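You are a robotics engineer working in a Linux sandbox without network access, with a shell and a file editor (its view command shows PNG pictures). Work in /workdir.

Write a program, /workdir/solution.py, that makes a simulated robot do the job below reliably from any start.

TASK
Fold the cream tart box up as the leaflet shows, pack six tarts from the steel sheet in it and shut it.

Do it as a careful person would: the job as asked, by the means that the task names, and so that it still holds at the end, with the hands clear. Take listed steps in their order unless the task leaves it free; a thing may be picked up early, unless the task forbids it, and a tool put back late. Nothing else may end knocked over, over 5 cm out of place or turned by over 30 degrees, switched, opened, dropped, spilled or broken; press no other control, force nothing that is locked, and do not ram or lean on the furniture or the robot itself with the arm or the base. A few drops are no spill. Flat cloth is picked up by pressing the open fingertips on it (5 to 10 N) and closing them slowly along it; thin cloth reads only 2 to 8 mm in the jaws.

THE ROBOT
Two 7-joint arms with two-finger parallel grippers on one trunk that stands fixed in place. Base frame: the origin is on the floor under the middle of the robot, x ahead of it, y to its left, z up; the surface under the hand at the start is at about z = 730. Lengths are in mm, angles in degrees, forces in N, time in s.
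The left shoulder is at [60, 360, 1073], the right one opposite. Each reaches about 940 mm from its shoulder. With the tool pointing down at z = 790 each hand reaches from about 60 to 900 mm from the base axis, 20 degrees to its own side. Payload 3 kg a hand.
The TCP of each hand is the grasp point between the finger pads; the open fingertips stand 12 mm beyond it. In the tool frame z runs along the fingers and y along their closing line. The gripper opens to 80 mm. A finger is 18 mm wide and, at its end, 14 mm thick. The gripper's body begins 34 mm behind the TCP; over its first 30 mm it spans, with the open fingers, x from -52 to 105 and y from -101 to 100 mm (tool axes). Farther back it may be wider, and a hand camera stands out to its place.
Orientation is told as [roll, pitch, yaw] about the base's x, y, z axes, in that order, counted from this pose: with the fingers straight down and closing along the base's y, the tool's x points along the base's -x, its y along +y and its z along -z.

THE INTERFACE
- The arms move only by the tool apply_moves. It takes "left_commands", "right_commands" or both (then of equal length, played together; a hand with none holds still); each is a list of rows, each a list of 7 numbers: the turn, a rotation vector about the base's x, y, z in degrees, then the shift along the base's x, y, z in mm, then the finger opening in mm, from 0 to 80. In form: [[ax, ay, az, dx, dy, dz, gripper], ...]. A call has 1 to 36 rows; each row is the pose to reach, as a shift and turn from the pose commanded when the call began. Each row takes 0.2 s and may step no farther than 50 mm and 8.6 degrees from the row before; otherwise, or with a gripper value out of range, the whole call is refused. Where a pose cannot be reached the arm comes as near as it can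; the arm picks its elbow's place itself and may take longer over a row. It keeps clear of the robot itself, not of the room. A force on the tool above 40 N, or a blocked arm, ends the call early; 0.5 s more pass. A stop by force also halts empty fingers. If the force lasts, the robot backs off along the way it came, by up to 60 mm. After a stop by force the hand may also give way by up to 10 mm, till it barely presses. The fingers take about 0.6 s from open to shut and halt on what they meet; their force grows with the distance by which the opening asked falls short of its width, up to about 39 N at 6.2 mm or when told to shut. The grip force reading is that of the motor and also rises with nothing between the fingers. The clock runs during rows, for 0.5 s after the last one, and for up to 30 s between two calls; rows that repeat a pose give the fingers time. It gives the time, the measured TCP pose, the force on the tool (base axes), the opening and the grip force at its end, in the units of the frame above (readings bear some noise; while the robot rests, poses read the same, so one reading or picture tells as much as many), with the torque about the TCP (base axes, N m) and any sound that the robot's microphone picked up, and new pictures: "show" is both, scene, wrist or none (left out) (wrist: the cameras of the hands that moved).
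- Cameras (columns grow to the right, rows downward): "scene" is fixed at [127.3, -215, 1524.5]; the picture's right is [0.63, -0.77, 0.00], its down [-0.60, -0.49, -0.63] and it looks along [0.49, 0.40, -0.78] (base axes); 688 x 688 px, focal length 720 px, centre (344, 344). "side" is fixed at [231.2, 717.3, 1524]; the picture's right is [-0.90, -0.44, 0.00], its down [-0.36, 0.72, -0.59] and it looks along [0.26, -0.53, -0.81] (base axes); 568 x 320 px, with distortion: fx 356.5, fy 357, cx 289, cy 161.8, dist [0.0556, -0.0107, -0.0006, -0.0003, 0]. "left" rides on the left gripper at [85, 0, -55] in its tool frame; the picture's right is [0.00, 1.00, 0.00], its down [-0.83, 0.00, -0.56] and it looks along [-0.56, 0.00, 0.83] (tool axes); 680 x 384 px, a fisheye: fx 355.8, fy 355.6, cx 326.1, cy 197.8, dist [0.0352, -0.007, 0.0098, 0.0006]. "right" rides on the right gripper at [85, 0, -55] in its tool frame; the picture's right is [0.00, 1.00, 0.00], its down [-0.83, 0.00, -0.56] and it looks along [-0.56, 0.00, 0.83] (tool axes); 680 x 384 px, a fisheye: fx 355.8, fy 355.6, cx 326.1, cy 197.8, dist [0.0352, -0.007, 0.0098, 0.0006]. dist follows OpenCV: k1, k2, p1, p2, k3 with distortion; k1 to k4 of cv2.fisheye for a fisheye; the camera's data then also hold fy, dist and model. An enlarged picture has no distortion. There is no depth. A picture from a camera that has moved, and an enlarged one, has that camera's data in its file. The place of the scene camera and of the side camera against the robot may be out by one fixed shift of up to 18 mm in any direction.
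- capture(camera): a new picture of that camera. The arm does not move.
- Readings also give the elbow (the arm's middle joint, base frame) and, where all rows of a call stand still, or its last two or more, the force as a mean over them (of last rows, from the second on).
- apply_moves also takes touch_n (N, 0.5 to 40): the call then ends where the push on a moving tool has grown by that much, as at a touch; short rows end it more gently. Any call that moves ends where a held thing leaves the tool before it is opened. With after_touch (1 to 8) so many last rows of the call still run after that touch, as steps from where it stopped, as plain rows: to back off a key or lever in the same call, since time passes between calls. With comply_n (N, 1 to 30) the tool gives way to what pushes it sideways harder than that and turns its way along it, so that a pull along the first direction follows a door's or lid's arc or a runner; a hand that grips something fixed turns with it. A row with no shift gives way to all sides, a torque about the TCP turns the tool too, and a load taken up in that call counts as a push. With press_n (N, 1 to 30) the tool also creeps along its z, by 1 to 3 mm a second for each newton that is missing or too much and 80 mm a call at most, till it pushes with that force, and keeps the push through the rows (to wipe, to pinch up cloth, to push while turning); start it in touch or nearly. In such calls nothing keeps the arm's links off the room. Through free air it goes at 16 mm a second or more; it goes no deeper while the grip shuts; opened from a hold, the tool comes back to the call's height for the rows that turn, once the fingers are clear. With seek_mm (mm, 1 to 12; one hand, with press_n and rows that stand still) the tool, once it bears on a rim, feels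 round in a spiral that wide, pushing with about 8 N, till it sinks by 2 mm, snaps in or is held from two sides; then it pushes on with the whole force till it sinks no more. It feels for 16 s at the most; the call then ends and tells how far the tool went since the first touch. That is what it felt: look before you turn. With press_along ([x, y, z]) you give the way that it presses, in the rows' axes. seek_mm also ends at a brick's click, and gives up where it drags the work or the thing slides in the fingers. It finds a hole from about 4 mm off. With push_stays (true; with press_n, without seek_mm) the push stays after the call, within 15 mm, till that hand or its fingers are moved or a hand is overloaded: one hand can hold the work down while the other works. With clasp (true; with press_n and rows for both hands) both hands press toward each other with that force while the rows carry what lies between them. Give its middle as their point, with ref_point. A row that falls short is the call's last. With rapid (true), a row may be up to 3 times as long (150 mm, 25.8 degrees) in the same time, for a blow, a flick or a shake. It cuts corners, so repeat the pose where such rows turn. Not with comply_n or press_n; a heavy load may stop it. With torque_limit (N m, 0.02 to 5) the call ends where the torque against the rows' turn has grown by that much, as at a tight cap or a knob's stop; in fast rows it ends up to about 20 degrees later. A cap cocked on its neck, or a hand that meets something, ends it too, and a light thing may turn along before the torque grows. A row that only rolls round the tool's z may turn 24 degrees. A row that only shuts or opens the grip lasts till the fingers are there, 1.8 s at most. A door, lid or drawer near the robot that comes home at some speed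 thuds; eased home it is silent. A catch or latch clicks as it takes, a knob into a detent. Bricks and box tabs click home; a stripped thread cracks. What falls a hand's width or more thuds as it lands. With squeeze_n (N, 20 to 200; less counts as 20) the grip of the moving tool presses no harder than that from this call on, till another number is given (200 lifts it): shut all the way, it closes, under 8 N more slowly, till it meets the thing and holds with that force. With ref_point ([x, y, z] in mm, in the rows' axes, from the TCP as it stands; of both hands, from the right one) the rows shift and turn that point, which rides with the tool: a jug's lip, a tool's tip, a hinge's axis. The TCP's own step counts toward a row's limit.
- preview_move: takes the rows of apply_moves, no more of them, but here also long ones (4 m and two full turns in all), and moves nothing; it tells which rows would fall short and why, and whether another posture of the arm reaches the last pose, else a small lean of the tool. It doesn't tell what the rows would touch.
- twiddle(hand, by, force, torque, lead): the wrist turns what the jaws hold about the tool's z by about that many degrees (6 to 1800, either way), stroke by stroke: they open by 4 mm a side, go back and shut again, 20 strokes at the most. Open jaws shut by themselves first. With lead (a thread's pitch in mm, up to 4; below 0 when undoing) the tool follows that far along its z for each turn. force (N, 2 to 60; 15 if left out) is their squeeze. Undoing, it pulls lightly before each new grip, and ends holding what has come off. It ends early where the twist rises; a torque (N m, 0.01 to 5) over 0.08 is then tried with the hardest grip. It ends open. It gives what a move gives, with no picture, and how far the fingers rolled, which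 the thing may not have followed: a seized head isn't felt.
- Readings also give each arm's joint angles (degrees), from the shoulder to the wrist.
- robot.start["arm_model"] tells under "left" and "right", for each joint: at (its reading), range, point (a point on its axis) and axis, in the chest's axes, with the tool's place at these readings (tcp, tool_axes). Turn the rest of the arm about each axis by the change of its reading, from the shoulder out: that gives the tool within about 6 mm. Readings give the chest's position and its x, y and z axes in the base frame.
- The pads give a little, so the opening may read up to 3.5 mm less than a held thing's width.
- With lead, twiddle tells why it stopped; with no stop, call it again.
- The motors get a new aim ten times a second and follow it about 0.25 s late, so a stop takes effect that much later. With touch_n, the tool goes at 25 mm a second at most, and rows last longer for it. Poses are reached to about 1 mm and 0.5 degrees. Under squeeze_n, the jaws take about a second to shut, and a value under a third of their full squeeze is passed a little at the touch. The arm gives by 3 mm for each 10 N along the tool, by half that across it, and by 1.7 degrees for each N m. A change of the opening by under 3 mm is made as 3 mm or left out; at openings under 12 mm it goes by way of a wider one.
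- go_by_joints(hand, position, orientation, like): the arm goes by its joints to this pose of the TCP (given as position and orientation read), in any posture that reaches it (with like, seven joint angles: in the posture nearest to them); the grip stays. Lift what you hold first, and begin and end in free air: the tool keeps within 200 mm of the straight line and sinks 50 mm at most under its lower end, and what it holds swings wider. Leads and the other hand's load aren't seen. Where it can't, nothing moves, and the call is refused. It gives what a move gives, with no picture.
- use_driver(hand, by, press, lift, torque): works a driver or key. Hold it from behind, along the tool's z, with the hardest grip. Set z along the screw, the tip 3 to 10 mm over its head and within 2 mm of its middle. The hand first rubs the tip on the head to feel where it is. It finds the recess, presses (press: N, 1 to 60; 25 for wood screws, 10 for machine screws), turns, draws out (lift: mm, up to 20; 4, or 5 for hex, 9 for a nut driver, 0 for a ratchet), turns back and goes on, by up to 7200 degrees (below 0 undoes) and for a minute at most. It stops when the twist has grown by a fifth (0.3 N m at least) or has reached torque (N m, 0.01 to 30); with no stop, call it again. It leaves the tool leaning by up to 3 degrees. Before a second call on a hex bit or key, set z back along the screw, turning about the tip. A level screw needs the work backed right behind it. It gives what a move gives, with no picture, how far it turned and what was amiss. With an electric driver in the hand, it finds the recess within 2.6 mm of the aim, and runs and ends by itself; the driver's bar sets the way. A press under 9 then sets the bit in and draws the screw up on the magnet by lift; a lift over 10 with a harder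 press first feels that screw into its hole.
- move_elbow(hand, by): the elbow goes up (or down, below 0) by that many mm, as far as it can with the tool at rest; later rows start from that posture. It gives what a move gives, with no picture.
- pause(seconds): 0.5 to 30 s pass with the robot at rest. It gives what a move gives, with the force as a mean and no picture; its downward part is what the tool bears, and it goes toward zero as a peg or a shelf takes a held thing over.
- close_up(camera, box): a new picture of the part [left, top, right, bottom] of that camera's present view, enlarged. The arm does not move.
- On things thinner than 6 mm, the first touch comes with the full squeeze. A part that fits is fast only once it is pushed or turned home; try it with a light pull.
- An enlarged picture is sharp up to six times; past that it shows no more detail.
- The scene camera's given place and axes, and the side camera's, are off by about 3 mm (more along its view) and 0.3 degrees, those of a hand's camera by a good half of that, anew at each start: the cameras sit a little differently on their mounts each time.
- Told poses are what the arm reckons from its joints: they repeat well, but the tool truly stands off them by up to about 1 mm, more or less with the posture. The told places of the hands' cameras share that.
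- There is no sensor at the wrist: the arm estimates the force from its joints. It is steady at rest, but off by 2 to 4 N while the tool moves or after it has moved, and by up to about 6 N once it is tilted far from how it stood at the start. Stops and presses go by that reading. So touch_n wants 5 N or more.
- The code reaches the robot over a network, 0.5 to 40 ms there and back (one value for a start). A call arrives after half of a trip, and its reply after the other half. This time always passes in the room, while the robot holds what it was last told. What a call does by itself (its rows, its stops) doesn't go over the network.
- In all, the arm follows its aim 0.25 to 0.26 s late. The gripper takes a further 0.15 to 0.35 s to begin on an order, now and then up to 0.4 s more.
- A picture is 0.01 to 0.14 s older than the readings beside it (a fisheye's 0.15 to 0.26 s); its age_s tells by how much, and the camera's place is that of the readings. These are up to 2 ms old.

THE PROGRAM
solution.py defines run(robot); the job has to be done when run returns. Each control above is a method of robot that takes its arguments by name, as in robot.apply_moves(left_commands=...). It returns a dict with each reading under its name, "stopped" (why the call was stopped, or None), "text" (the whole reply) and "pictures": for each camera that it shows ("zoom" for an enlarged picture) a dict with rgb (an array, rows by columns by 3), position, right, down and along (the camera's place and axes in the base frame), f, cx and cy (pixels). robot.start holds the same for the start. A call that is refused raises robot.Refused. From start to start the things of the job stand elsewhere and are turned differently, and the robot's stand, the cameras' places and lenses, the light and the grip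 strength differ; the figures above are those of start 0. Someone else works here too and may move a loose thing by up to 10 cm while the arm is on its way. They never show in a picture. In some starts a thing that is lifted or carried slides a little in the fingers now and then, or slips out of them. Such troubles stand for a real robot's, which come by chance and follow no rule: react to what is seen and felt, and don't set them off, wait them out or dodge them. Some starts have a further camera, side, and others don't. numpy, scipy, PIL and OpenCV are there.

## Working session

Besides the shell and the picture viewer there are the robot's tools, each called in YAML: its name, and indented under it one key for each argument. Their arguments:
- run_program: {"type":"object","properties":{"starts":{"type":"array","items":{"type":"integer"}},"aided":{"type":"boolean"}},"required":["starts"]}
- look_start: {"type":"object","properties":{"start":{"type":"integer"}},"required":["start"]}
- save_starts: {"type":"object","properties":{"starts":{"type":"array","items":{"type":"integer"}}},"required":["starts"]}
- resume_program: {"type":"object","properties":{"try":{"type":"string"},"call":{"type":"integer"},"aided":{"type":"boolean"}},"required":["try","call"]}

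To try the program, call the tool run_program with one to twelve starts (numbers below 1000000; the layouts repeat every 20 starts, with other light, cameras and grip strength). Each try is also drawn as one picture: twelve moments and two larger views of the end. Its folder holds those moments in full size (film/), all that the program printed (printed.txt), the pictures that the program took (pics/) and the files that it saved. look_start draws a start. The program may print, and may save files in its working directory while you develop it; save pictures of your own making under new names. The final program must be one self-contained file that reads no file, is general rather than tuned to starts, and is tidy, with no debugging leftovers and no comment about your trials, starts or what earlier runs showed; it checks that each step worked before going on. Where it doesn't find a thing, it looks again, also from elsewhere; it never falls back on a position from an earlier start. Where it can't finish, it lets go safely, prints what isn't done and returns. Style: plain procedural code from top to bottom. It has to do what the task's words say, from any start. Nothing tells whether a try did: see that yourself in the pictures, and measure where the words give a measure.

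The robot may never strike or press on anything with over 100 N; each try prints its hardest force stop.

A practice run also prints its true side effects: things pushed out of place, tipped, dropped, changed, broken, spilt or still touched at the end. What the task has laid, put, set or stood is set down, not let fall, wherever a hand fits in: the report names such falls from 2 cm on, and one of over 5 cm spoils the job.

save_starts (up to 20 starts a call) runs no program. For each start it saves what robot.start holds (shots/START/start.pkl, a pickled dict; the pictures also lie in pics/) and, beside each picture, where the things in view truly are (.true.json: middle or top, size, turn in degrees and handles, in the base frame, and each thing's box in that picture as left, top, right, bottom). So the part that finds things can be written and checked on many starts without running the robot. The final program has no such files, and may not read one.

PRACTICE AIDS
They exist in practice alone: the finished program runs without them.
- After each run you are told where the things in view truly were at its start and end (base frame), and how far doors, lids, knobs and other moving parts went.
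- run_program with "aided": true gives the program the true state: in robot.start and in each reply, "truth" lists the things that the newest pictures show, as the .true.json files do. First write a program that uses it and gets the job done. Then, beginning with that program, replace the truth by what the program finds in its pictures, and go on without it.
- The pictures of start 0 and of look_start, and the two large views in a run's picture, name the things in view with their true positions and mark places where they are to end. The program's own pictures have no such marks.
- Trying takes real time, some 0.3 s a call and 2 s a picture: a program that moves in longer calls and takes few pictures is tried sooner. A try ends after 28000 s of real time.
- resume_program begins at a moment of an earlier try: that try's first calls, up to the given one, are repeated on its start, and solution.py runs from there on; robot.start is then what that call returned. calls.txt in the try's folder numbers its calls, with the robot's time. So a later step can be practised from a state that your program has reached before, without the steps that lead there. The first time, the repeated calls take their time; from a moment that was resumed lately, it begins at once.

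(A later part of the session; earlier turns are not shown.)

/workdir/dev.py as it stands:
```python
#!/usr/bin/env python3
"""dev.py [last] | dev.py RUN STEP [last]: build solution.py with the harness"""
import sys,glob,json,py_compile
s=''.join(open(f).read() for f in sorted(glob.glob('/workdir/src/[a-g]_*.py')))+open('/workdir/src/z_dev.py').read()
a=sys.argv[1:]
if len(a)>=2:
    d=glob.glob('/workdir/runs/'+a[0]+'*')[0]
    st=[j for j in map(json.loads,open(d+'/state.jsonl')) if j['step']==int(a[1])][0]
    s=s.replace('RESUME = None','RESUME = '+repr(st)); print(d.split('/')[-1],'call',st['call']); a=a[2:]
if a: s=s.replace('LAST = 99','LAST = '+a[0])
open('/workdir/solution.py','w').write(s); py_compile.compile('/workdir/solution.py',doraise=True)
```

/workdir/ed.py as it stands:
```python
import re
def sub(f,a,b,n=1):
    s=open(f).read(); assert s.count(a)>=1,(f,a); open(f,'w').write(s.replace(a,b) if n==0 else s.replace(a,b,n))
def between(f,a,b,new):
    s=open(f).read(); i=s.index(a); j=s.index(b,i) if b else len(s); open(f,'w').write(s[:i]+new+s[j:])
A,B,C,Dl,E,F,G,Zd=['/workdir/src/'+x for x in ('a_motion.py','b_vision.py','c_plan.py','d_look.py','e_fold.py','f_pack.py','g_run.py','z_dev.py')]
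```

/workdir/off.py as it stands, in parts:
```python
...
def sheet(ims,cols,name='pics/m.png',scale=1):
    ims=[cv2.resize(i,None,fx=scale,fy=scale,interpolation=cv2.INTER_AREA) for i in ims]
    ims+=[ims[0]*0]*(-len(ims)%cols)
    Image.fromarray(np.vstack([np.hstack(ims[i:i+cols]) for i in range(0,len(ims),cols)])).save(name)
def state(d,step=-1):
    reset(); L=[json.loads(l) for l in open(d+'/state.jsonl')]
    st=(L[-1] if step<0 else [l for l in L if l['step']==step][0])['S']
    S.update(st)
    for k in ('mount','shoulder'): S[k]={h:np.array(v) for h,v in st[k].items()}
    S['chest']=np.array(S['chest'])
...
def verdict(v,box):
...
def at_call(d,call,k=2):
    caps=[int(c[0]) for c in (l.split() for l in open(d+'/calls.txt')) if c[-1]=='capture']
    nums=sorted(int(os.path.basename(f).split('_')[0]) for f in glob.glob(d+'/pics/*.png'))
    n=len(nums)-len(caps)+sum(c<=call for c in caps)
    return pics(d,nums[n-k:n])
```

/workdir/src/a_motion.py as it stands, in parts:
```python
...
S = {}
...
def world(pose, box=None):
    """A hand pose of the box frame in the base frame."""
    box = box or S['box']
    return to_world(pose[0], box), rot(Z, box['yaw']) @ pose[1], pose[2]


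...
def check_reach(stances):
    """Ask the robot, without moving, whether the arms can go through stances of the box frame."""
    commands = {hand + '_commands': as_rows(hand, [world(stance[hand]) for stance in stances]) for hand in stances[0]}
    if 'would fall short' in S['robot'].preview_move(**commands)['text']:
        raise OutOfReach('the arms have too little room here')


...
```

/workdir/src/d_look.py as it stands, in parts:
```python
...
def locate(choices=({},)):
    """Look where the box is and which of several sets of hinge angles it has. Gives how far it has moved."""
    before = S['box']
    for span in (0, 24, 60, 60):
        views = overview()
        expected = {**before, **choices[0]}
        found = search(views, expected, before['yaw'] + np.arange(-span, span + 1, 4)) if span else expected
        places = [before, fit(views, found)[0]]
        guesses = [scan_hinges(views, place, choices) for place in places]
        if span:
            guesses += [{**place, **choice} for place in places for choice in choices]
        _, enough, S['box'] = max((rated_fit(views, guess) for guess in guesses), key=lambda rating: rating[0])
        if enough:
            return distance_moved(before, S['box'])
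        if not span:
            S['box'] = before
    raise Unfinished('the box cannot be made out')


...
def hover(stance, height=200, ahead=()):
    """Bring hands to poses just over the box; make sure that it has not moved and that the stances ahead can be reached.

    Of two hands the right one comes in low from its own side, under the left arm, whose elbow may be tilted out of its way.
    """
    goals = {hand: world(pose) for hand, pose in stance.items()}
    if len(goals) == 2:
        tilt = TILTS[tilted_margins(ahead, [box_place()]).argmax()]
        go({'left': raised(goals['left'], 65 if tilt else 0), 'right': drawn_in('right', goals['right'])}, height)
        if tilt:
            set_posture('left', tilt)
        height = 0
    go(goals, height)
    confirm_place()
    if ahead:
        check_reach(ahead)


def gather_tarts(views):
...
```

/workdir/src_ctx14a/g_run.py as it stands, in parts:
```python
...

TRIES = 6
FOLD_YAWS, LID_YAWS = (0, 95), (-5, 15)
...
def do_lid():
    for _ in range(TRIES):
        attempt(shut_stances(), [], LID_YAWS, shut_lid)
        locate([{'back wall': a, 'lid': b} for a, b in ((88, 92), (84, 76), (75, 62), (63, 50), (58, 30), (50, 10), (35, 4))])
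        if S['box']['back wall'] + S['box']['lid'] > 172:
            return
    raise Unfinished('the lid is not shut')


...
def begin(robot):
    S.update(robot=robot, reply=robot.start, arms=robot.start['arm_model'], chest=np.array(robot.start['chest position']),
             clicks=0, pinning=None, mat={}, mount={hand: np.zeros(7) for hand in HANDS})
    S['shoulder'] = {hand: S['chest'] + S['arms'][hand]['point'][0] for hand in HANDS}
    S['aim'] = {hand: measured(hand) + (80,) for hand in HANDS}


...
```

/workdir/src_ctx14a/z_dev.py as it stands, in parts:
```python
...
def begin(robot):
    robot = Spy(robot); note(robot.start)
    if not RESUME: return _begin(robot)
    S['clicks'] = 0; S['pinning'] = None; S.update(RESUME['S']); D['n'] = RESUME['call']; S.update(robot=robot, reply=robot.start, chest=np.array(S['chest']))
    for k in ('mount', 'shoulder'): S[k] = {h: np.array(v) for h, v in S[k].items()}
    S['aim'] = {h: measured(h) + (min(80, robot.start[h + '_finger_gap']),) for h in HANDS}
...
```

```bash
cd /workdir; sed -i "s/S\['box'\]\['back wall'\] + S\['box'\]\['lid'\] > 172/S['box']['back wall'] + S['box']['lid'] > 168/" src/f_pack.py src/g_run.py; grep -n "168" src/g_run.py; awk '$1>=280 && $1<=322' runs/105_start58/log.txt | cut -c1-170; python3 - <<'EOF'
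from off import *
d='runs/105_start58'; state(d,10)
vs=at_call(d,300,2); v2=at_call(d,295,2)
sheet([verdict(v,S['box']) for v in v2+vs],2,scale=0.8)
EOF
```

```text
92:        if S['box']['back wall'] + S['box']['lid'] > 168:
 290   604      fit (601.9 388.7 88.4)  n 337 spread 0.50 contra 0.00
 290   604      fit (601.9 388.7 88.4)  n 338 spread 0.50 contra 0.00
 290   604   located moved 1.7 (601.9 388.7 88.4) ls=89 rs=89 rbe=82 lbe=82 rfe=82 lfe=82 fw=89 wt=84 iw=95 lw=88 rw=91 | TRUE (603 388 88 t0) fw=89 wt=85 rs=89 rfe=90 iw
 290   604 STEP 10 do_flap tuck
 290   604   carry to [468. 227.  12.]
 295   614 PRINT Trouble: the box seems to have moved
 300   621      fit (602.2 388.4 88.4)  n 345 spread 0.52 contra 0.00
 300   621      fit (602.2 388.4 88.4)  n 344 spread 0.51 contra 0.00
 300   621   located moved 0.4 (602.2 388.4 88.4) ls=89 rs=89 rbe=82 lbe=82 rfe=82 lfe=82 fw=89 wt=84 iw=95 lw=90 rw=92 tuck=65 | TRUE (603 388 88 t0) fw=89 wt=85 rs=89 r
 300   621   carry to [468. 227.  12.]
 305   632      fit hover 5.6
 314   651      fit (468.0 226.2 12.0)  n 298 spread 0.25 contra 0.13
 314   651      fit (468.0 226.2 12.0)  n 298 spread 0.25 contra 0.13
 314   651   located moved 0.9 (468.0 226.2 12.0) ls=89 rs=89 rbe=82 lbe=82 rfe=82 lfe=82 fw=89 wt=84 iw=95 lw=90 rw=89 tuck=51 | TRUE (469 226 12 t0) fw=89 wt=85 rs=89 r
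 314   651   room [20. 17. 14.] 20
 317   655      fit (468.9 223.4 12.5)  n 77 spread 0.27 contra 0.60
 317   655 PRINT Trouble: the box seems to have moved
 321   660      fit (468.0 226.7 12.0)  n 338 spread 0.21 contra 0.00
 321   660      fit (468.0 226.7 12.0)  n 338 spread 0.21 contra 0.00
 321   660   located moved 0.5 (468.0 226.7 12.0) ls=89 rs=89 rbe=82 lbe=82 rfe=82 lfe=82 fw=89 wt=84 iw=95 lw=90 rw=89 | TRUE (469 226 12 t0) fw=89 wt=85 rs=89 rfe=90 iw
 321   660   room [20. 17. 14.] 20
```

View /workdir/pics/m.png

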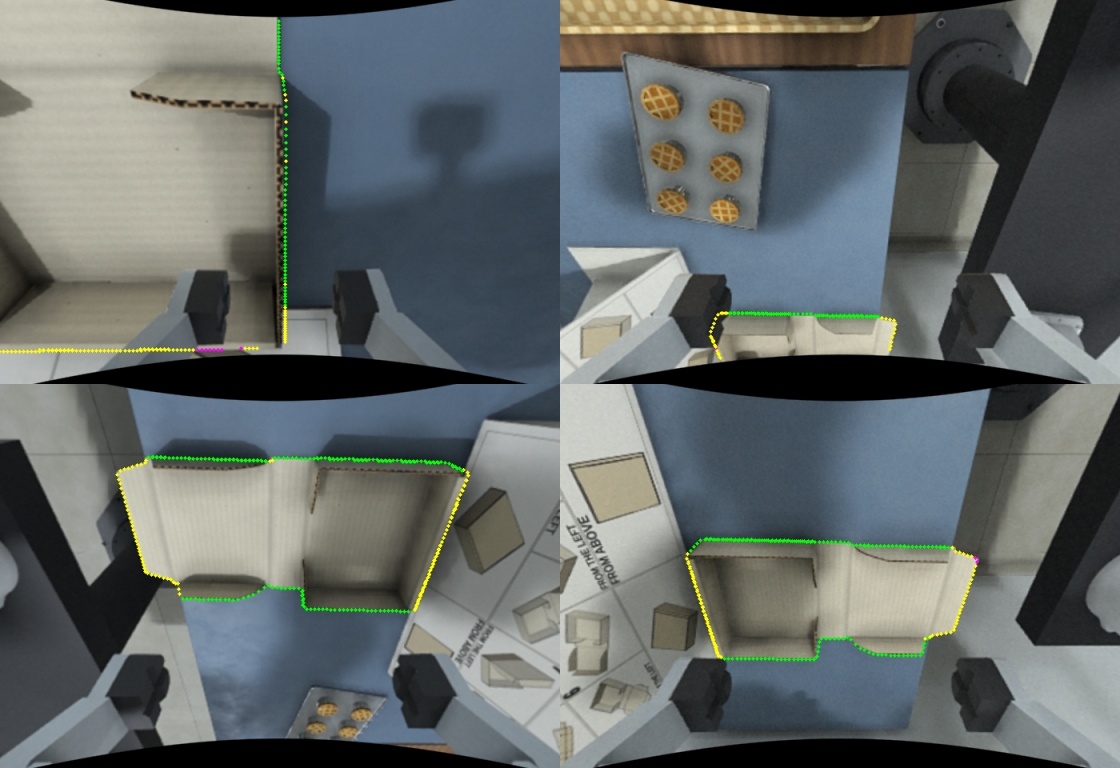

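```bash
cd /workdir; sed -n 1,346p src/b_vision.py | sed -n '1,250p' | grep -v '^$'
```

```text
# ---------------------------------------------------------------- the box as hinged panels
def band(half_width, y0, y1):
    return [(-half_width, y0), (half_width, y0), (half_width, y1), (-half_width, y1)]
def blank_panels():
    """Each panel of the flat blank: its parent, a point of its crease, the way out from it, its outline."""
    panels = {
        'base': (None, (0, 0), X, band(91.5, -76.5, 76.5)),
        'front wall': ('base', (0, -76.5), -Y, band(92.8, -121.7, -76.5)),
        'wall top': ('front wall', (0, -121.7), -Y, band(88.5, -128.4, -121.7)),
        'inner wall': ('wall top', (0, -128.4), -Y, [(-88.5, -128.4), (88.5, -128.4), (85.7, -170.2), (-85.7, -170.2)]),
        'back wall': ('base', (0, 76.5), Y, band(91.5, 76.5, 121.5)),
        'lid': ('back wall', (0, 121.5), Y, band(87.5, 121.5, 264.5)),
        'tuck': ('lid', (0, 264.5), Y, [(-82.2, 264.5), (82.2, 264.5), (70.5, 301.2), (-70.5, 301.2)]),
    }
    for hand, s in SIDE.items():
        def mirrored(outline):
            return [(s * x, y) for x, y in outline]
        side = hand + ' side'
        panels[side] = ('base', (s * 91.5, 0), s * X, mirrored([(91.5, -73.5), (136.4, -73.5), (136.4, 73.5), (91.5, 73.5)]))
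        panels[hand + ' back ear'] = (side, (0, 73.5), Y, mirrored(
            [(94.8, 73.5), (134.4, 73.5), (134.4, 106), (124, 126.1), (94.8, 126.1)]))
        panels[hand + ' front ear'] = (side, (0, -73.5), -Y, mirrored(
            [(94.8, -73.5), (134.4, -73.5), (134.4, -111), (123.5, -130.6), (94.8, -130.6)]))
        panels[hand + ' wing'] = ('lid', (s * 86.6, 0), s * X, mirrored(
            [(86.6, 127), (98, 133), (108, 142), (117, 155), (123.7, 169), (123.7, 244), (86.6, 258.5)]))
        panels[hand + ' tab'] = ('inner wall', (0, -170.2), -Y, mirrored([(33, -170.2), (67, -170.2), (66, -173.1), (34, -173.1)]))
    return panels
PANELS = blank_panels()
SLABS = {name: np.array([(x, y, z) for z in (0, CARD) for x, y in panel[3]]) for name, panel in PANELS.items()}
PLACE = ['x', 'y', 'yaw']
def panel_frames(box):
    """For each panel, the turn and shift that take it from the flat blank into the base frame."""
    frames = {None: (rot(Z, box['yaw']), np.array([box['x'], box['y'], TABLE]))}
    for name, (parent, crease, out, _) in PANELS.items():
        turn, shift = frames[parent]
        if box.get(name):
            pivot = np.array([*crease, CARD / 2])
            fold = rot([out[1], -out[0], 0], box[name])
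            turn, shift = turn @ fold, shift + turn @ (pivot - fold @ pivot)
        frames[name] = turn, shift
    return frames
def panel_corners(box):
    frames = panel_frames(box)
    return {name: slab @ frames[name][0].T + frames[name][1] for name, slab in SLABS.items()}
# ---------------------------------------------------------------- pictures
FOCAL = 356.0
SIZE = (920, 520)
CENTRE = np.array(SIZE) / 2
CARD_WARMTH = 0.45
def straightened(picture):
    """A fisheye picture as a pinhole camera would take it, and where it has content."""
    u, v = np.meshgrid((np.arange(SIZE[0]) - CENTRE[0]) / FOCAL, (np.arange(SIZE[1]) - CENTRE[1]) / FOCAL)
    radius = np.hypot(u, v) + 1e-9
    angle = np.arctan(radius)
    scale = angle * np.polyval([*picture['dist'][3::-1], 1], angle ** 2) / radius
    column = (picture['cx'] + picture['f'] * u * scale).astype(np.float32)
    row = (picture['cy'] + picture['fy'] * v * scale).astype(np.float32)
    height, width = picture['rgb'].shape[:2]
    image = cv2.remap(picture['rgb'].astype(np.float32), column, row, cv2.INTER_LINEAR)
    return image, (column > 1) & (row > 1) & (column < width - 2) & (row < height - 2)
def view_of(hand, picture):
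    """A picture as warmth: 0 on the mat, about 0.6 on grey, 1 on card and over 2 on pastry."""
    image, seen = straightened(picture)
    red, _, blue = cv2.split(cv2.GaussianBlur(image, (0, 0), 0.7) + 3)
    ratio = np.log(red / blue)
    lit = np.sort(ratio[seen & (blue > 45)])
    bluest = lit[len(lit) // 50]
    level = float(np.median(lit[lit < bluest + 0.1]))
    if hand not in S['mat'] or level < S['mat'][hand] + 0.06:
        S['mat'][hand] = level
    level = S['mat'][hand]
    warmth = np.where(seen & (red + blue > 30), (ratio - level) / CARD_WARMTH, 0.6).astype(np.float32)
    return {'hand': hand, 'warmth': warmth, 'seen': seen, 'bright': red + blue,
            'blueness': blue - red * np.float32(np.exp(-level - CARD_WARMTH)),
            'mat': warmth < 0.3, 'card': (warmth > 0.85) & (warmth < 1.6),
            'position': np.array(picture['position'], float),
            'axes': np.array([picture['right'], picture['down'], picture['along']], float).T}
def snap(hand):
    return view_of(hand, S['robot'].capture(camera=hand)['pictures'][hand])
def camera(view, mount=None):
    """Place and axes of a view's camera, corrected for how it sits on its mount."""
    mount = S['mount'][view['hand']] if mount is None else mount
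    return (view['position'] + view['axes'] @ mount[:3],
            view['axes'] @ Rotation.from_rotvec(np.radians(mount[3:6])).as_matrix())
def project(place, points):
    local = (points - place[0]) @ place[1]
    return CENTRE + FOCAL * local[..., :2] / np.maximum(local[..., 2:], 15)
def sample(image, pixels, outside):
    pixels = np.clip(pixels, -9, 9999).astype(np.float32)
    return cv2.remap(image, pixels[..., 0], pixels[..., 1], cv2.INTER_LINEAR, borderValue=outside)
def filled(polygons, size):
    mask = np.zeros(size[::-1], np.uint8)
    for polygon in polygons:
        cv2.fillConvexPoly(mask, cv2.convexHull(np.round(polygon * 8).astype(np.int32)), 1, shift=3)
    return mask
# ---------------------------------------------------------------- fitting the box to pictures
def outline_points(view, box):
    """Points of the model's outer outline in a view: their panels, flat places, pixels and outward normals."""
    place = camera(view)
    pixels = {name: project(place, corners) for name, corners in panel_corners(box).items()}
    covered = filled(pixels.values(), SIZE).astype(np.float32)
    frames = panel_frames(box)
    owners, flat, spots, normals = [], [], [], []
    for index, (name, corners) in enumerate(pixels.items()):
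        hull = cv2.convexHull(corners.astype(np.float32), returnPoints=False)[:, 0]
        for i, j in zip(hull, np.roll(hull, -1)):
            along = corners[j] - corners[i]
            count = int(min(np.linalg.norm(along), 900) / 5)
            if count:
                points = SLABS[name][i] + (np.arange(count)[:, None] + 0.5) / count * (SLABS[name][j] - SLABS[name][i])
                normal = unit([along[1], -along[0]])
                owners += [index] * count
                flat.append(points)
                spots.append(project(place, points @ frames[name][0].T + frames[name][1]))
                normals += [normal * np.sign(normal @ (corners[i] - corners.mean(0)))] * count
    if not owners:
        return np.zeros(0, int), np.zeros((0, 3)), np.zeros((0, 2)), np.zeros((0, 2))
    flat, spots, normals = np.vstack(flat), np.vstack(spots), np.array(normals)
    beyond = spots[:, None] + normals[:, None] * np.array([2.0, 4.0, 6.0])[:, None]
    keep = (sample(covered, beyond, 1).max(1) < 0.5) & (sample(view['seen'].astype(np.float32), beyond, 0).min(1) > 0.9)
    return np.array(owners)[keep], flat[keep], spots[keep], normals[keep]
def edge_matches(view, box, reach):
    """For each outline point, the nearest place along its normal where card gives way to mat."""
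    owners, flat, spots, normals = outline_points(view, box)
    if not len(owners):
        return owners, flat, spots, normals
    steps = np.arange(-reach - 4, reach + 4.1, 0.5)
    pixels = spots[:, None] + normals[:, None] * steps[:, None]
    warmth, blueness = sample(view['warmth'], pixels, 0.6), sample(view['blueness'], pixels, 0)
    k = np.arange(8, len(steps) - 9)
    half = (blueness[:, k + 6] + blueness[:, k + 8]) / 4
    inside = np.maximum(warmth[:, k - 5], warmth[:, k - 8])
    crossing = ((blueness[:, k] < half) & (blueness[:, k + 1] >= half) & (inside > 0.8) & (inside < 1.7)
                & (warmth[:, k + 6] < 0.35) & (warmth[:, k + 8] < 0.3))
    best = np.where(crossing, abs(steps[k]), np.inf).argmin(1)
    rows = np.arange(len(best))
    low, high = blueness[rows, k[best]], blueness[rows, k[best] + 1]
    offset = steps[k[best]] + 0.5 * (half[rows, best] - low) / np.maximum(high - low, 1e-3)
    found = crossing[rows, best]
    return owners[found], flat[found], (spots + normals * offset[:, None])[found], normals[found]
def edge_errors(box, views, matches, mounts):
    frames = panel_frames(box)
    turns = np.array([frames[name][0] for name in PANELS])
    shifts = np.array([frames[name][1] for name in PANELS])
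    errors = []
    for view, (owners, flat, edges, normals) in zip(views, matches):
        mount = mounts[view['hand']]
        pixels = project(camera(view, mount), np.einsum('nij,nj->ni', turns[owners], flat) + shifts[owners])
        errors.append(((edges - pixels) * normals).sum(1) - mount[6])
    return np.concatenate(errors)
def fit(views, box, hinges=(), reaches=(16, 8, 4, 3)):
    """The box's place and the named hinge angles that suit the outlines best.
    Also gives the number of outline points that agree and how far the place may be off, in mm.
    """
    names = PLACE + list(hinges)
    first = np.array([box.get(name, 0.0) for name in names], float)
    leeway = np.array([15, 15, 8] + [12] * len(hinges), float)
    bound = np.array([200, 200, 60] + [14] * len(hinges), float)
    values = first
    for reach in reaches:
        matches = [edge_matches(view, {**box, **dict(zip(names, values))}, reach) for view in views]
        def misfit(v):
            return np.r_[edge_errors({**box, **dict(zip(names, v))}, views, matches, S['mount']), (v - first) / leeway]
        result = least_squares(misfit, values, bounds=(first - bound, first + bound), loss='cauchy', f_scale=reach / 4, max_nfev=12)
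        values = result.x
    spread = np.sqrt(abs(np.diag(np.linalg.pinv(result.jac.T @ result.jac))))
    agreeing = int((abs(result.fun[:-len(names)]) < 1.5).sum())
    return {**box, **dict(zip(names, values.tolist()))}, agreeing, float(np.linalg.norm(spread[:3] * [1, 1, 2.5]))
def calibrate(views, box):
    """Find the mounts of both hand cameras together with the place of the flat blank."""
    leeway = np.tile([2, 2, 2, 0.25, 0.25, 0.25, 1], 2)
    values = np.r_[[box[name] for name in PLACE], S['mount']['left'], S['mount']['right']]
    for reach in (8, 4, 3):
        matches = [edge_matches(view, box, reach) for view in views]
        def misfit(v):
            mounts = {'left': v[3:10], 'right': v[10:]}
            return np.r_[edge_errors(dict(zip(PLACE, v)), views, matches, mounts), 3 * v[3:] / leeway]
        values = least_squares(misfit, values, loss='soft_l1', f_scale=reach / 4, max_nfev=12).x
        box = dict(zip(PLACE, values.tolist()))
        S['mount'] = {'left': values[3:10], 'right': values[10:]}
    return box
# ---------------------------------------------------------------- the table from above
CELL = 4.0
GRID = np.stack(np.meshgrid(np.arange(100, 1100, CELL), np.arange(-480, 1000, CELL), indexing='ij'), -1)
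def from_above(view, key, places=GRID, height=0.0, outside=0.0):
    points = np.concatenate([places, np.full(places.shape[:-1] + (1,), TABLE + height)], -1)
    place = camera(view)
    ahead = (points - place[0]) @ place[1][:, 2] > 15
    return np.where(ahead, sample(view[key].astype(np.float32), project(place, points), outside), outside)
def correlate(image, kernel):
    return cv2.filter2D(image.astype(np.float32), -1, kernel.astype(np.float32), borderType=cv2.BORDER_CONSTANT)
def search(views, box, yaws):
    """The place where the box's shadow on the table covers most card and has most mat around it."""
    maps = [(from_above(view, 'card'), from_above(view, 'mat')) for view in views]
    best = (-np.inf, box)
    for yaw in yaws:
        corners = panel_corners({**box, 'yaw': yaw}).values()
```

```bash
cd /workdir; python3 - <<'EOF'
from ed import *
sub(Dl,'''    """Look where the box is and which of several sets of hinge angles it has. Gives how far it has moved."""
    before = S['box']
''','''    """Look where the box is and, if a hand got to work on it, which set of hinge angles it has. Gives how far it has moved."""
    before, choices = S['box'], choices if S['at work'] else [{}]
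''')
sub(Dl,'''    goals = {hand: world(pose) for hand, pose in stance.items()}
    if len(goals) == 2:''','''    S['at work'] = False
    goals = {hand: world(pose) for hand, pose in stance.items()}
    if len(goals) == 2:''')
sub(Dl,'''    if ahead:
        check_reach(ahead)
''','''    if ahead:
        check_reach(ahead)
    S['at work'] = True
''')
sub(G,"    S['shoulder'] = {","    S['at work'] = False\n    S['shoulder'] = {")
sub(G,"TRIES = 6","TRIES = 8")
sub(Zd,"S['clicks'] = 0; S['pinning'] = None;","S['clicks'] = 0; S['pinning'] = None; S['at work'] = False;")
EOF
./dev.py
```

```text
(no output)
```

run_program:
  starts: [45,41,42,43,46,47,49,50,51,56]
  aided: true

```text
start 45: the program ran to its end; ended at 802 s after 415 calls; force stops 5, the hardest at 45 N; side effects: none; picture: runs/106_start45/film.png
truly, at the start (base frame, mm): cream tart box middle [411.0, 174.0, 731.0], turned -2.0 degrees; tart middle [553.0, -94.0, 744.0], turned -74.0 degrees; cream tart box inside top [412.0, 176.0, 733.0], turned -2.0 degrees; tart middle [409.0, -72.0, 744.0], turned 26.0 degrees; tart middle [397.0, -145.0, 744.0], turned 1.0 degrees; tart middle [470.0, -156.0, 744.0], turned -49.0 degrees; tart middle [481.0, -83.0, 744.0], turned -24.0 degrees; tart middle [542.0, -167.0, 744.0], turned -99.0 degrees; leaflet middle [703.0, 292.0, 863.0], turned -96.0 degrees; basket middle [455.0, -375.0, 748.0], turned -90.0 degrees; cream tart box right side middle [526.0, 171.0, 731.0], turned to 0.0 degrees (shut 90.0, open 0.0); cream tart box right back ear middle [528.0, 270.0, 731.0], turned to 0.0 degrees (shut 90.0, open 0.0); steel sheet middle [475.0, -119.0, 734.0], turned 81.0 degrees; cream tart box right front ear middle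 [522.0, 69.0, 731.0], turned to -0.0 degrees (shut 90.0, open 0.0); cream tart box right lid wing middle [521.0, 367.0, 731.0], turned to 0.0 degrees (shut 90.0, open 0.0); cream tart box back wall middle [414.0, 274.0, 731.0], turned to -0.0 degrees (shut 90.0, open 0.0)
truly, at the end (base frame, mm): cream tart box middle [395.0, 236.0, 731.0], turned 0.0 degrees; tart middle [553.0, -94.0, 744.0], turned -74.0 degrees; cream tart box inside top [395.0, 238.0, 733.0], turned 0.0 degrees; tart middle [409.0, -72.0, 744.0], turned 26.0 degrees; tart middle [397.0, -145.0, 744.0], turned 1.0 degrees; tart middle [470.0, -156.0, 744.0], turned -49.0 degrees; tart middle [481.0, -83.0, 744.0], turned -24.0 degrees; tart middle [542.0, -167.0, 744.0], turned -99.0 degrees; cream tart box inner wall middle [395.0, 147.0, 789.0], turned to 27.5 degrees (shut 90.0, open 0.0); cream tart box wall top middle [395.0, 131.0, 769.0], turned to 55.9 degrees (shut 90.0, open 0.0); cream tart box left front ear middle [330.0, 159.0, 757.0], turned to 83.0 degrees (shut 90.0, open 0.0); cream tart box right front ear middle [460.0, 161.0, 756.0], turned to 86.7 degrees (shut 90.0, open 0.0); cream tart box front wall middle [395.0, 145.0, 749.0], turned to 49.6 degrees (shut 90.0, open 0.0); cream tart box left side middle [302.0, 236.0, 754.0], turned to 84.7 degrees (shut 90.0, open 0.0); cream tart box right side middle [489.0, 236.0, 754.0], turned to 85.0 degrees (shut 90.0, open 0.0); cream tart box lid middle [396.0, 429.0, 731.0], turned to -0.0 degrees (shut 90.0, open 0.0)
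truly, parts that move: cream tart box right side turns from 90 (shut) to 0 (open) degrees: 0 at the start, 0 to 142 on the way, 85 at the end; cream tart box right back ear turns from 90 (shut) to 0 (open) degrees: 0 at the start, -16.7 to 152.4 on the way, 90.1 at the end; cream tart box right front ear turns from 90 (shut) to 0 (open) degrees: -0 at the start, -16.7 to 146.7 on the way, 86.7 at the end; cream tart box right lid wing turns from 90 (shut) to 0 (open) degrees: 0 at the start, 0 to 0.3 on the way, 0.3 at the end; cream tart box back wall turns from 90 (shut) to 0 (open) degrees: -0 at the start, -0.4 to 0.2 on the way, 0 at the end; cream tart box lid flap turns from 90 (shut) to 0 (open) degrees: 0 at the start, 0 to 0.2 on the way, 0.2 at the end; cream tart box lid turns from 90 (shut) to 0 (open) degrees: 0 at the start, 0 to 0.1 on the way, -0 at the end; cream tart box left lid wing turns from 90 (shut) to 0 (open) degrees: 0 at the start, 0 to 0.3 on the way, 0.3 at the end
Trouble: stopped in row 34 (right hand): the force on the tool passed its limit at 40 N (the readings are from after the stop); the commanded pose is now the measured one
Trouble: the arms have too little room here
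Trouble: a hand fell short of its aim
Trouble: the arms have too little room here
Trouble: the arms have too little room here
Trouble: stopped in row 36 (right hand): the force on the tool passed its limit at 45 N (the readings are from after the stop); the commanded pose is now the measured one
Trouble: stopped in row 36 (right hand): the force on the tool passed its limit at 42 N (the readings are from after the stop); the commanded pose is now the measured one
Trouble: stopped in row 36 (right hand): the force on the tool passed its limit at 40 N (the readings are from after the stop); the commanded pose is now the measured one
Trouble: stopped in row 36 (right hand): the force on the tool passed its limit at 44 N (the readings are from after the stop); the commanded pose is now the measured one
Not done: the front wall is not locked

start 41: the program ran to its end; ended at 1208 s after 657 calls; force stops 0; side effects: none; picture: runs/106_start41/film.png
truly, at the start (base frame, mm): cream tart box middle [488.0, 308.0, 731.0], turned 43.0 degrees; tart middle [587.0, 66.0, 744.0], turned -149.0 degrees; cream tart box inside top [487.0, 309.0, 733.0], turned 43.0 degrees; tart middle [451.0, 14.0, 744.0], turned 111.0 degrees; tart middle [477.0, -55.0, 744.0], turned 136.0 degrees; tart middle [545.0, -29.0, 744.0], turned -174.0 degrees; tart middle [519.0, 40.0, 744.0], turned 161.0 degrees; tart middle [613.0, -4.0, 744.0], turned -124.0 degrees; cream tart box left side middle [404.0, 231.0, 731.0], turned to 0.0 degrees (shut 90.0, open 0.0); basket middle [505.0, -275.0, 748.0], turned -90.0 degrees; cream tart box left front ear middle [473.0, 156.0, 731.0], turned to -0.0 degrees (shut 90.0, open 0.0); cream tart box front wall middle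 [555.0, 235.0, 731.0], turned to -0.0 degrees (shut 90.0, open 0.0); cream tart box wall top middle [573.0, 216.0, 731.0], turned to -0.0 degrees (shut 90.0, open 0.0); cream tart box inner wall middle [590.0, 197.0, 731.0], turned to 0.0 degrees (shut 90.0, open 0.0); cream tart box left back ear middle [337.0, 304.0, 731.0], turned to 0.0 degrees (shut 90.0, open 0.0); steel sheet middle [532.0, 5.0, 734.0], turned -69.0 degrees
truly, at the end (base frame, mm): cream tart box middle [390.0, 262.0, 731.0], turned 6.0 degrees; tart middle [339.0, 285.0, 743.0], turned -150.0 degrees; cream tart box inside top [390.0, 264.0, 733.0], turned 6.0 degrees; tart middle [386.0, 291.0, 743.0], turned 160.0 degrees; tart middle [433.0, 296.0, 743.0], turned 109.0 degrees; tart middle [344.0, 237.0, 743.0], turned -125.0 degrees; tart middle [391.0, 242.0, 743.0], turned -176.0 degrees; tart middle [438.0, 246.0, 743.0], turned 135.0 degrees; cream tart box wall top middle [398.0, 189.0, 777.0], turned to 80.6 degrees (shut 90.0, open 0.0); cream tart box lid middle [389.0, 269.0, 773.0], turned to 95.2 degrees (shut 90.0, open 0.0); cream tart box inner wall middle [397.0, 193.0, 755.0], turned to 98.4 degrees (shut 90.0, open 0.0); cream tart box front wall middle [398.0, 186.0, 754.0], turned to 89.4 degrees (shut 90.0, open 0.0); cream tart box lid flap middle [397.0, 197.0, 752.0], turned to 84.5 degrees (shut 90.0, open 0.0); cream tart box left front ear middle [335.0, 182.0, 754.0], turned to 89.6 degrees (shut 90.0, open 0.0); cream tart box right front ear middle [460.0, 196.0, 754.0], turned to 89.6 degrees (shut 90.0, open 0.0); cream tart box left lid wing middle [303.0, 258.0, 756.0], turned to 90.1 degrees (shut 90.0, open 0.0)
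truly, parts that move: cream tart box left side turns from 90 (shut) to 0 (open) degrees: 0 at the start, -0.1 to 142.8 on the way, 89.8 at the end; cream tart box left front ear turns from 90 (shut) to 0 (open) degrees: -0 at the start, -19.2 to 141.1 on the way, 89.6 at the end; cream tart box front wall turns from 90 (shut) to 0 (open) degrees: -0 at the start, -0 to 90.1 on the way, 89.4 at the end; cream tart box wall top turns from 90 (shut) to 0 (open) degrees: -0 at the start, -0.1 to 82.2 on the way, 80.6 at the end; cream tart box inner wall turns from 90 (shut) to 0 (open) degrees: 0 at the start, -0.2 to 109 on the way, 98.4 at the end; cream tart box left back ear turns from 90 (shut) to 0 (open) degrees: 0 at the start, -19.2 to 145.8 on the way, 89.4 at the end; cream tart box right back ear turns from 90 (shut) to 0 (open) degrees: 0 at the start, -14.1 to 146.8 on the way, 89.4 at the end; cream tart box back wall turns from 90 (shut) to 0 (open) degrees: -0 at the start, -0.3 to 90.6 on the way, 87.4 at the end
Trouble: the arms have too little room here
Trouble: the arms have too little room here
The box is folded, packed and shut.

start 42: the program ran to its end; ended at 1143 s after 644 calls; force stops 0; side effects: none; picture: runs/106_start42/film.png
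truly, at the start (base frame, mm): cream tart box middle [468.0, 257.0, 731.0], turned -9.0 degrees; tart middle [393.0, -11.0, 744.0], turned -17.0 degrees; cream tart box inside top [468.0, 259.0, 733.0], turned -9.0 degrees; tart middle [317.0, -82.0, 744.0], turned 8.0 degrees; tart middle [390.0, -85.0, 744.0], turned -42.0 degrees; tart middle [320.0, -8.0, 744.0], turned 33.0 degrees; tart middle [466.0, -15.0, 744.0], turned -67.0 degrees; tart middle [463.0, -88.0, 744.0], turned -92.0 degrees; leaflet middle [750.0, 259.0, 863.0], turned -95.0 degrees; cream tart box right back ear middle [596.0, 336.0, 731.0], turned to 0.0 degrees (shut 90.0, open 0.0); cream tart box right side middle [581.0, 239.0, 731.0], turned to 0.0 degrees (shut 90.0, open 0.0); cream tart box right lid wing middle [602.0, 434.0, 731.0], turned to 0.0 degrees (shut 90.0, open 0.0); cream tart box back wall middle [484.0, 355.0, 731.0], turned to -0.0 degrees (shut 90.0, open 0.0); cream tart box right front ear middle [565.0, 138.0, 731.0], turned to -0.0 degrees (shut 90.0, open 0.0); cream tart box lid middle [499.0, 448.0, 731.0], turned to 0.0 degrees (shut 90.0, open 0.0); cream tart box front wall middle [452.0, 159.0, 731.0], turned to -0.0 degrees (shut 90.0, open 0.0)
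truly, at the end (base frame, mm): cream tart box middle [443.0, 242.0, 731.0], turned 14.0 degrees; tart middle [391.0, 258.0, 743.0], turned 31.0 degrees; cream tart box inside top [443.0, 244.0, 733.0], turned 14.0 degrees; tart middle [436.0, 269.0, 743.0], turned -19.0 degrees; tart middle [482.0, 280.0, 743.0], turned -70.0 degrees; tart middle [402.0, 210.0, 743.0], turned 6.0 degrees; tart middle [448.0, 221.0, 743.0], turned -46.0 degrees; tart middle [494.0, 232.0, 743.0], turned -94.0 degrees; cream tart box wall top middle [461.0, 171.0, 777.0], turned to 82.7 degrees (shut 90.0, open 0.0); cream tart box lid middle [441.0, 249.0, 775.0], turned to 93.7 degrees (shut 90.0, open 0.0); cream tart box lid flap middle [459.0, 179.0, 756.0], turned to 85.9 degrees (shut 90.0, open 0.0); cream tart box inner wall middle [460.0, 174.0, 755.0], turned to 96.3 degrees (shut 90.0, open 0.0); cream tart box left front ear middle [399.0, 156.0, 754.0], turned to 89.6 degrees (shut 90.0, open 0.0); cream tart box front wall middle [461.0, 168.0, 754.0], turned to 89.4 degrees (shut 90.0, open 0.0); cream tart box left lid wing middle [358.0, 226.0, 758.0], turned to 91.4 degrees (shut 90.0, open 0.0); cream tart box left side middle [354.0, 220.0, 754.0], turned to 89.5 degrees (shut 90.0, open 0.0)
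truly, parts that move: cream tart box right back ear turns from 90 (shut) to 0 (open) degrees: 0 at the start, -13.5 to 148 on the way, 89.4 at the end; cream tart box right side turns from 90 (shut) to 0 (open) degrees: 0 at the start, 0 to 140.9 on the way, 89.5 at the end; cream tart box right lid wing turns from 90 (shut) to 0 (open) degrees: 0 at the start, 0 to 153.7 on the way, 91.6 at the end; cream tart box back wall turns from 90 (shut) to 0 (open) degrees: -0 at the start, -0.4 to 90.6 on the way, 87.3 at the end; cream tart box right front ear turns from 90 (shut) to 0 (open) degrees: -0 at the start, -13.5 to 142.7 on the way, 89.6 at the end; cream tart box lid turns from 90 (shut) to 0 (open) degrees: 0 at the start, -0.1 to 93.7 on the way, 93.7 at the end; cream tart box front wall turns from 90 (shut) to 0 (open) degrees: -0 at the start, -0.1 to 90.2 on the way, 89.4 at the end; cream tart box left lid wing turns from 90 (shut) to 0 (open) degrees: 0 at the start, -0.1 to 153.3 on the way, 91.4 at the end
Trouble: the arms have too little room here
Trouble: the arms have too little room here
Trouble: the tart has slipped
The box is folded, packed and shut.

start 43: the program ran to its end; ended at 1289 s after 734 calls; force stops 0; side effects: tart broken; picture: runs/106_start43/film.png
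truly, at the start (base frame, mm): cream tart box middle [471.0, 222.0, 731.0], turned -12.0 degrees; tart middle [473.0, -105.0, 744.0], turned -87.0 degrees; cream tart box inside top [472.0, 224.0, 733.0], turned -12.0 degrees; tart middle [327.0, -112.0, 744.0], turned 13.0 degrees; tart middle [400.0, -108.0, 744.0], turned -37.0 degrees; tart middle [323.0, -38.0, 744.0], turned 38.0 degrees; tart middle [396.0, -34.0, 744.0], turned -12.0 degrees; tart middle [469.0, -31.0, 744.0], turned -62.0 degrees; cream tart box back wall middle [491.0, 319.0, 731.0], turned to -0.0 degrees (shut 90.0, open 0.0); cream tart box left back ear middle [380.0, 342.0, 731.0], turned to 0.0 degrees (shut 90.0, open 0.0); cream tart box left side middle [359.0, 245.0, 731.0], turned to 0.0 degrees (shut 90.0, open 0.0); cream tart box lid middle [510.0, 411.0, 731.0], turned to 0.0 degrees (shut 90.0, open 0.0); cream tart box right back ear middle [603.0, 296.0, 731.0], turned to 0.0 degrees (shut 90.0, open 0.0); cream tart box right side middle [583.0, 199.0, 731.0], turned to 0.0 degrees (shut 90.0, open 0.0); cream tart box left lid wing middle [409.0, 435.0, 731.0], turned to 0.0 degrees (shut 90.0, open 0.0); cream tart box front wall middle [451.0, 125.0, 731.0], turned to -0.0 degrees (shut 90.0, open 0.0)
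truly, at the end (base frame, mm): cream tart box middle [453.0, 236.0, 731.0], turned 12.0 degrees; tart middle [421.0, 181.0, 743.0], turned -70.0 degrees; cream tart box inside top [452.0, 238.0, 733.0], turned 12.0 degrees; tart middle [464.0, 191.0, 740.0], turned -13.0 degrees; tart middle [511.0, 202.0, 743.0], turned 35.0 degrees; tart middle [457.0, 102.0, 749.0], turned 0.0 degrees; tart middle [403.0, 219.0, 743.0], turned -38.0 degrees; tart middle [456.0, 227.0, 750.0], turned 2.0 degrees; cream tart box wall top middle [468.0, 164.0, 777.0], turned to 86.8 degrees (shut 90.0, open 0.0); cream tart box front wall middle [469.0, 161.0, 754.0], turned to 89.3 degrees (shut 90.0, open 0.0); cream tart box inner wall middle [468.0, 168.0, 755.0], turned to 92.3 degrees (shut 90.0, open 0.0); cream tart box left front ear middle [407.0, 151.0, 754.0], turned to 89.6 degrees (shut 90.0, open 0.0); cream tart box right front ear middle [530.0, 178.0, 754.0], turned to 89.6 degrees (shut 90.0, open 0.0); cream tart box left side middle [363.0, 217.0, 754.0], turned to 89.7 degrees (shut 90.0, open 0.0); cream tart box right side middle [542.0, 256.0, 754.0], turned to 89.1 degrees (shut 90.0, open 0.0); steel sheet middle [398.0, -71.0, 734.0], turned 93.0 degrees
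truly, parts that move: cream tart box back wall turns from 90 (shut) to 0 (open) degrees: -0 at the start, -0.2 to 38.8 on the way, 30.5 at the end; cream tart box left back ear turns from 90 (shut) to 0 (open) degrees: 0 at the start, -17.9 to 151.4 on the way, 89.2 at the end; cream tart box left side turns from 90 (shut) to 0 (open) degrees: 0 at the start, -0.1 to 142.4 on the way, 89.7 at the end; cream tart box lid turns from 90 (shut) to 0 (open) degrees: 0 at the start, -0.4 to 15.3 on the way, 0.1 at the end; cream tart box right back ear turns from 90 (shut) to 0 (open) degrees: 0 at the start, -11.4 to 151.6 on the way, 89.4 at the end; cream tart box right side turns from 90 (shut) to 0 (open) degrees: 0 at the start, 0 to 139.9 on the way, 89.1 at the end; cream tart box left lid wing turns from 90 (shut) to 0 (open) degrees: 0 at the start, -0.1 to 152.8 on the way, 91.1 at the end; cream tart box front wall turns from 90 (shut) to 0 (open) degrees: -0 at the start, -0 to 90.7 on the way, 89.3 at the end
Trouble: stopped in row 17 (left hand): the arm was blocked (arm near the other arm); the commanded pose is now the measured one
Trouble: stopped in row 17 (left hand): the arm was blocked (arm near the other arm); the commanded pose is now the measured one
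Trouble: stopped in row 17 (left hand): the arm was blocked (arm near the other arm); the commanded pose is now the measured one
Trouble: the arms have too little room here
Trouble: the arms have too little room here
Trouble: a hand fell short of its aim
Trouble: the tart is not where it was seen
Trouble: the tart is not where it was seen
Trouble: the tart is not where it was seen
Trouble: the tart is not where it was seen
Trouble: the tart is not where it was seen
Not done: not all six tarts are packed

start 46: the program ran to its end; ended at 1103 s after 599 calls; force stops 0; side effects: none; picture: runs/106_start46/film.png
truly, at the start (base frame, mm): cream tart box middle [495.0, 252.0, 731.0], turned 2.0 degrees; tart middle [569.0, -103.0, 744.0], turned -48.0 degrees; cream tart box inside top [495.0, 253.0, 733.0], turned 2.0 degrees; tart middle [506.0, -19.0, 744.0], turned 27.0 degrees; tart middle [579.0, -29.0, 744.0], turned -23.0 degrees; tart middle [651.0, -39.0, 744.0], turned -73.0 degrees; tart middle [496.0, -93.0, 744.0], turned 2.0 degrees; tart middle [641.0, -113.0, 744.0], turned -98.0 degrees; cream tart box back wall middle [491.0, 351.0, 731.0], turned to -0.0 degrees (shut 90.0, open 0.0); cream tart box front wall middle [498.0, 152.0, 731.0], turned to -0.0 degrees (shut 90.0, open 0.0); cream tart box left side middle [380.0, 247.0, 731.0], turned to 0.0 degrees (shut 90.0, open 0.0); cream tart box right side middle [609.0, 256.0, 731.0], turned to 0.0 degrees (shut 90.0, open 0.0); cream tart box wall top middle [499.0, 126.0, 731.0], turned to -0.0 degrees (shut 90.0, open 0.0); cream tart box left back ear middle [377.0, 346.0, 731.0], turned to 0.0 degrees (shut 90.0, open 0.0); cream tart box right back ear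 middle [605.0, 354.0, 731.0], turned to 0.0 degrees (shut 90.0, open 0.0); cream tart box left front ear middle [384.0, 146.0, 731.0], turned to -0.0 degrees (shut 90.0, open 0.0)
truly, at the end (base frame, mm): cream tart box middle [576.0, 159.0, 731.0], turned 20.0 degrees; tart middle [523.0, 170.0, 743.0], turned 25.0 degrees; cream tart box inside top [576.0, 161.0, 733.0], turned 20.0 degrees; tart middle [565.0, 184.0, 743.0], turned -25.0 degrees; tart middle [610.0, 200.0, 743.0], turned -76.0 degrees; tart middle [539.0, 121.0, 743.0], turned -1.0 degrees; tart middle [582.0, 139.0, 743.0], turned -49.0 degrees; tart middle [628.0, 154.0, 743.0], turned -101.0 degrees; cream tart box wall top middle [601.0, 90.0, 777.0], turned to 82.8 degrees (shut 90.0, open 0.0); cream tart box lid middle [574.0, 166.0, 777.0], turned to 92.7 degrees (shut 90.0, open 0.0); cream tart box lid flap middle [598.0, 98.0, 759.0], turned to 86.8 degrees (shut 90.0, open 0.0); cream tart box left front ear middle [542.0, 68.0, 754.0], turned to 89.6 degrees (shut 90.0, open 0.0); cream tart box inner wall middle [600.0, 93.0, 755.0], turned to 96.3 degrees (shut 90.0, open 0.0); cream tart box front wall middle [602.0, 87.0, 754.0], turned to 89.4 degrees (shut 90.0, open 0.0); cream tart box left lid wing middle [493.0, 133.0, 760.0], turned to 91.0 degrees (shut 90.0, open 0.0); cream tart box left side middle [490.0, 128.0, 754.0], turned to 89.8 degrees (shut 90.0, open 0.0)
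truly, parts that move: cream tart box back wall turns from 90 (shut) to 0 (open) degrees: -0 at the start, -0.4 to 90.6 on the way, 87.2 at the end; cream tart box front wall turns from 90 (shut) to 0 (open) degrees: -0 at the start, -0 to 90.6 on the way, 89.4 at the end; cream tart box left side turns from 90 (shut) to 0 (open) degrees: 0 at the start, -0.1 to 142 on the way, 89.8 at the end; cream tart box right side turns from 90 (shut) to 0 (open) degrees: 0 at the start, 0 to 141.3 on the way, 89.3 at the end; cream tart box wall top turns from 90 (shut) to 0 (open) degrees: -0 at the start, -0 to 97.4 on the way, 82.8 at the end; cream tart box left back ear turns from 90 (shut) to 0 (open) degrees: 0 at the start, -16.9 to 151.1 on the way, 89.4 at the end; cream tart box right back ear turns from 90 (shut) to 0 (open) degrees: 0 at the start, -14.3 to 146.4 on the way, 89.3 at the end; cream tart box left front ear turns from 90 (shut) to 0 (open) degrees: -0 at the start, -16.9 to 141.7 on the way, 89.6 at the end
The box is folded, packed and shut.

start 47: the program ran to its end; ended at 1043 s after 563 calls; force stops 0; side effects: none; picture: runs/106_start47/film.png
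truly, at the start (base frame, mm): cream tart box middle [440.0, 117.0, 731.0], turned 17.0 degrees; tart middle [381.0, -206.0, 744.0], turned 127.0 degrees; cream tart box inside top [439.0, 118.0, 733.0], turned 17.0 degrees; tart middle [508.0, -104.0, 744.0], turned -158.0 degrees; tart middle [366.0, -134.0, 744.0], turned 102.0 degrees; tart middle [452.0, -192.0, 744.0], turned 177.0 degrees; tart middle [437.0, -119.0, 744.0], turned 152.0 degrees; tart middle [524.0, -177.0, 744.0], turned -133.0 degrees; cream tart box right side middle [549.0, 150.0, 731.0], turned to 0.0 degrees (shut 90.0, open 0.0); steel sheet middle [445.0, -155.0, 734.0], turned -78.0 degrees; cream tart box right back ear middle [521.0, 244.0, 731.0], turned to 0.0 degrees (shut 90.0, open 0.0); basket middle [505.0, -425.0, 748.0], turned -90.0 degrees; cream tart box right front ear middle [578.0, 52.0, 731.0], turned to -0.0 degrees (shut 90.0, open 0.0); cream tart box back wall middle [411.0, 212.0, 731.0], turned to -0.0 degrees (shut 90.0, open 0.0); cream tart box right lid wing middle [483.0, 335.0, 731.0], turned to 0.0 degrees (shut 90.0, open 0.0); cream tart box front wall middle [468.0, 22.0, 731.0], turned to -0.0 degrees (shut 90.0, open 0.0)
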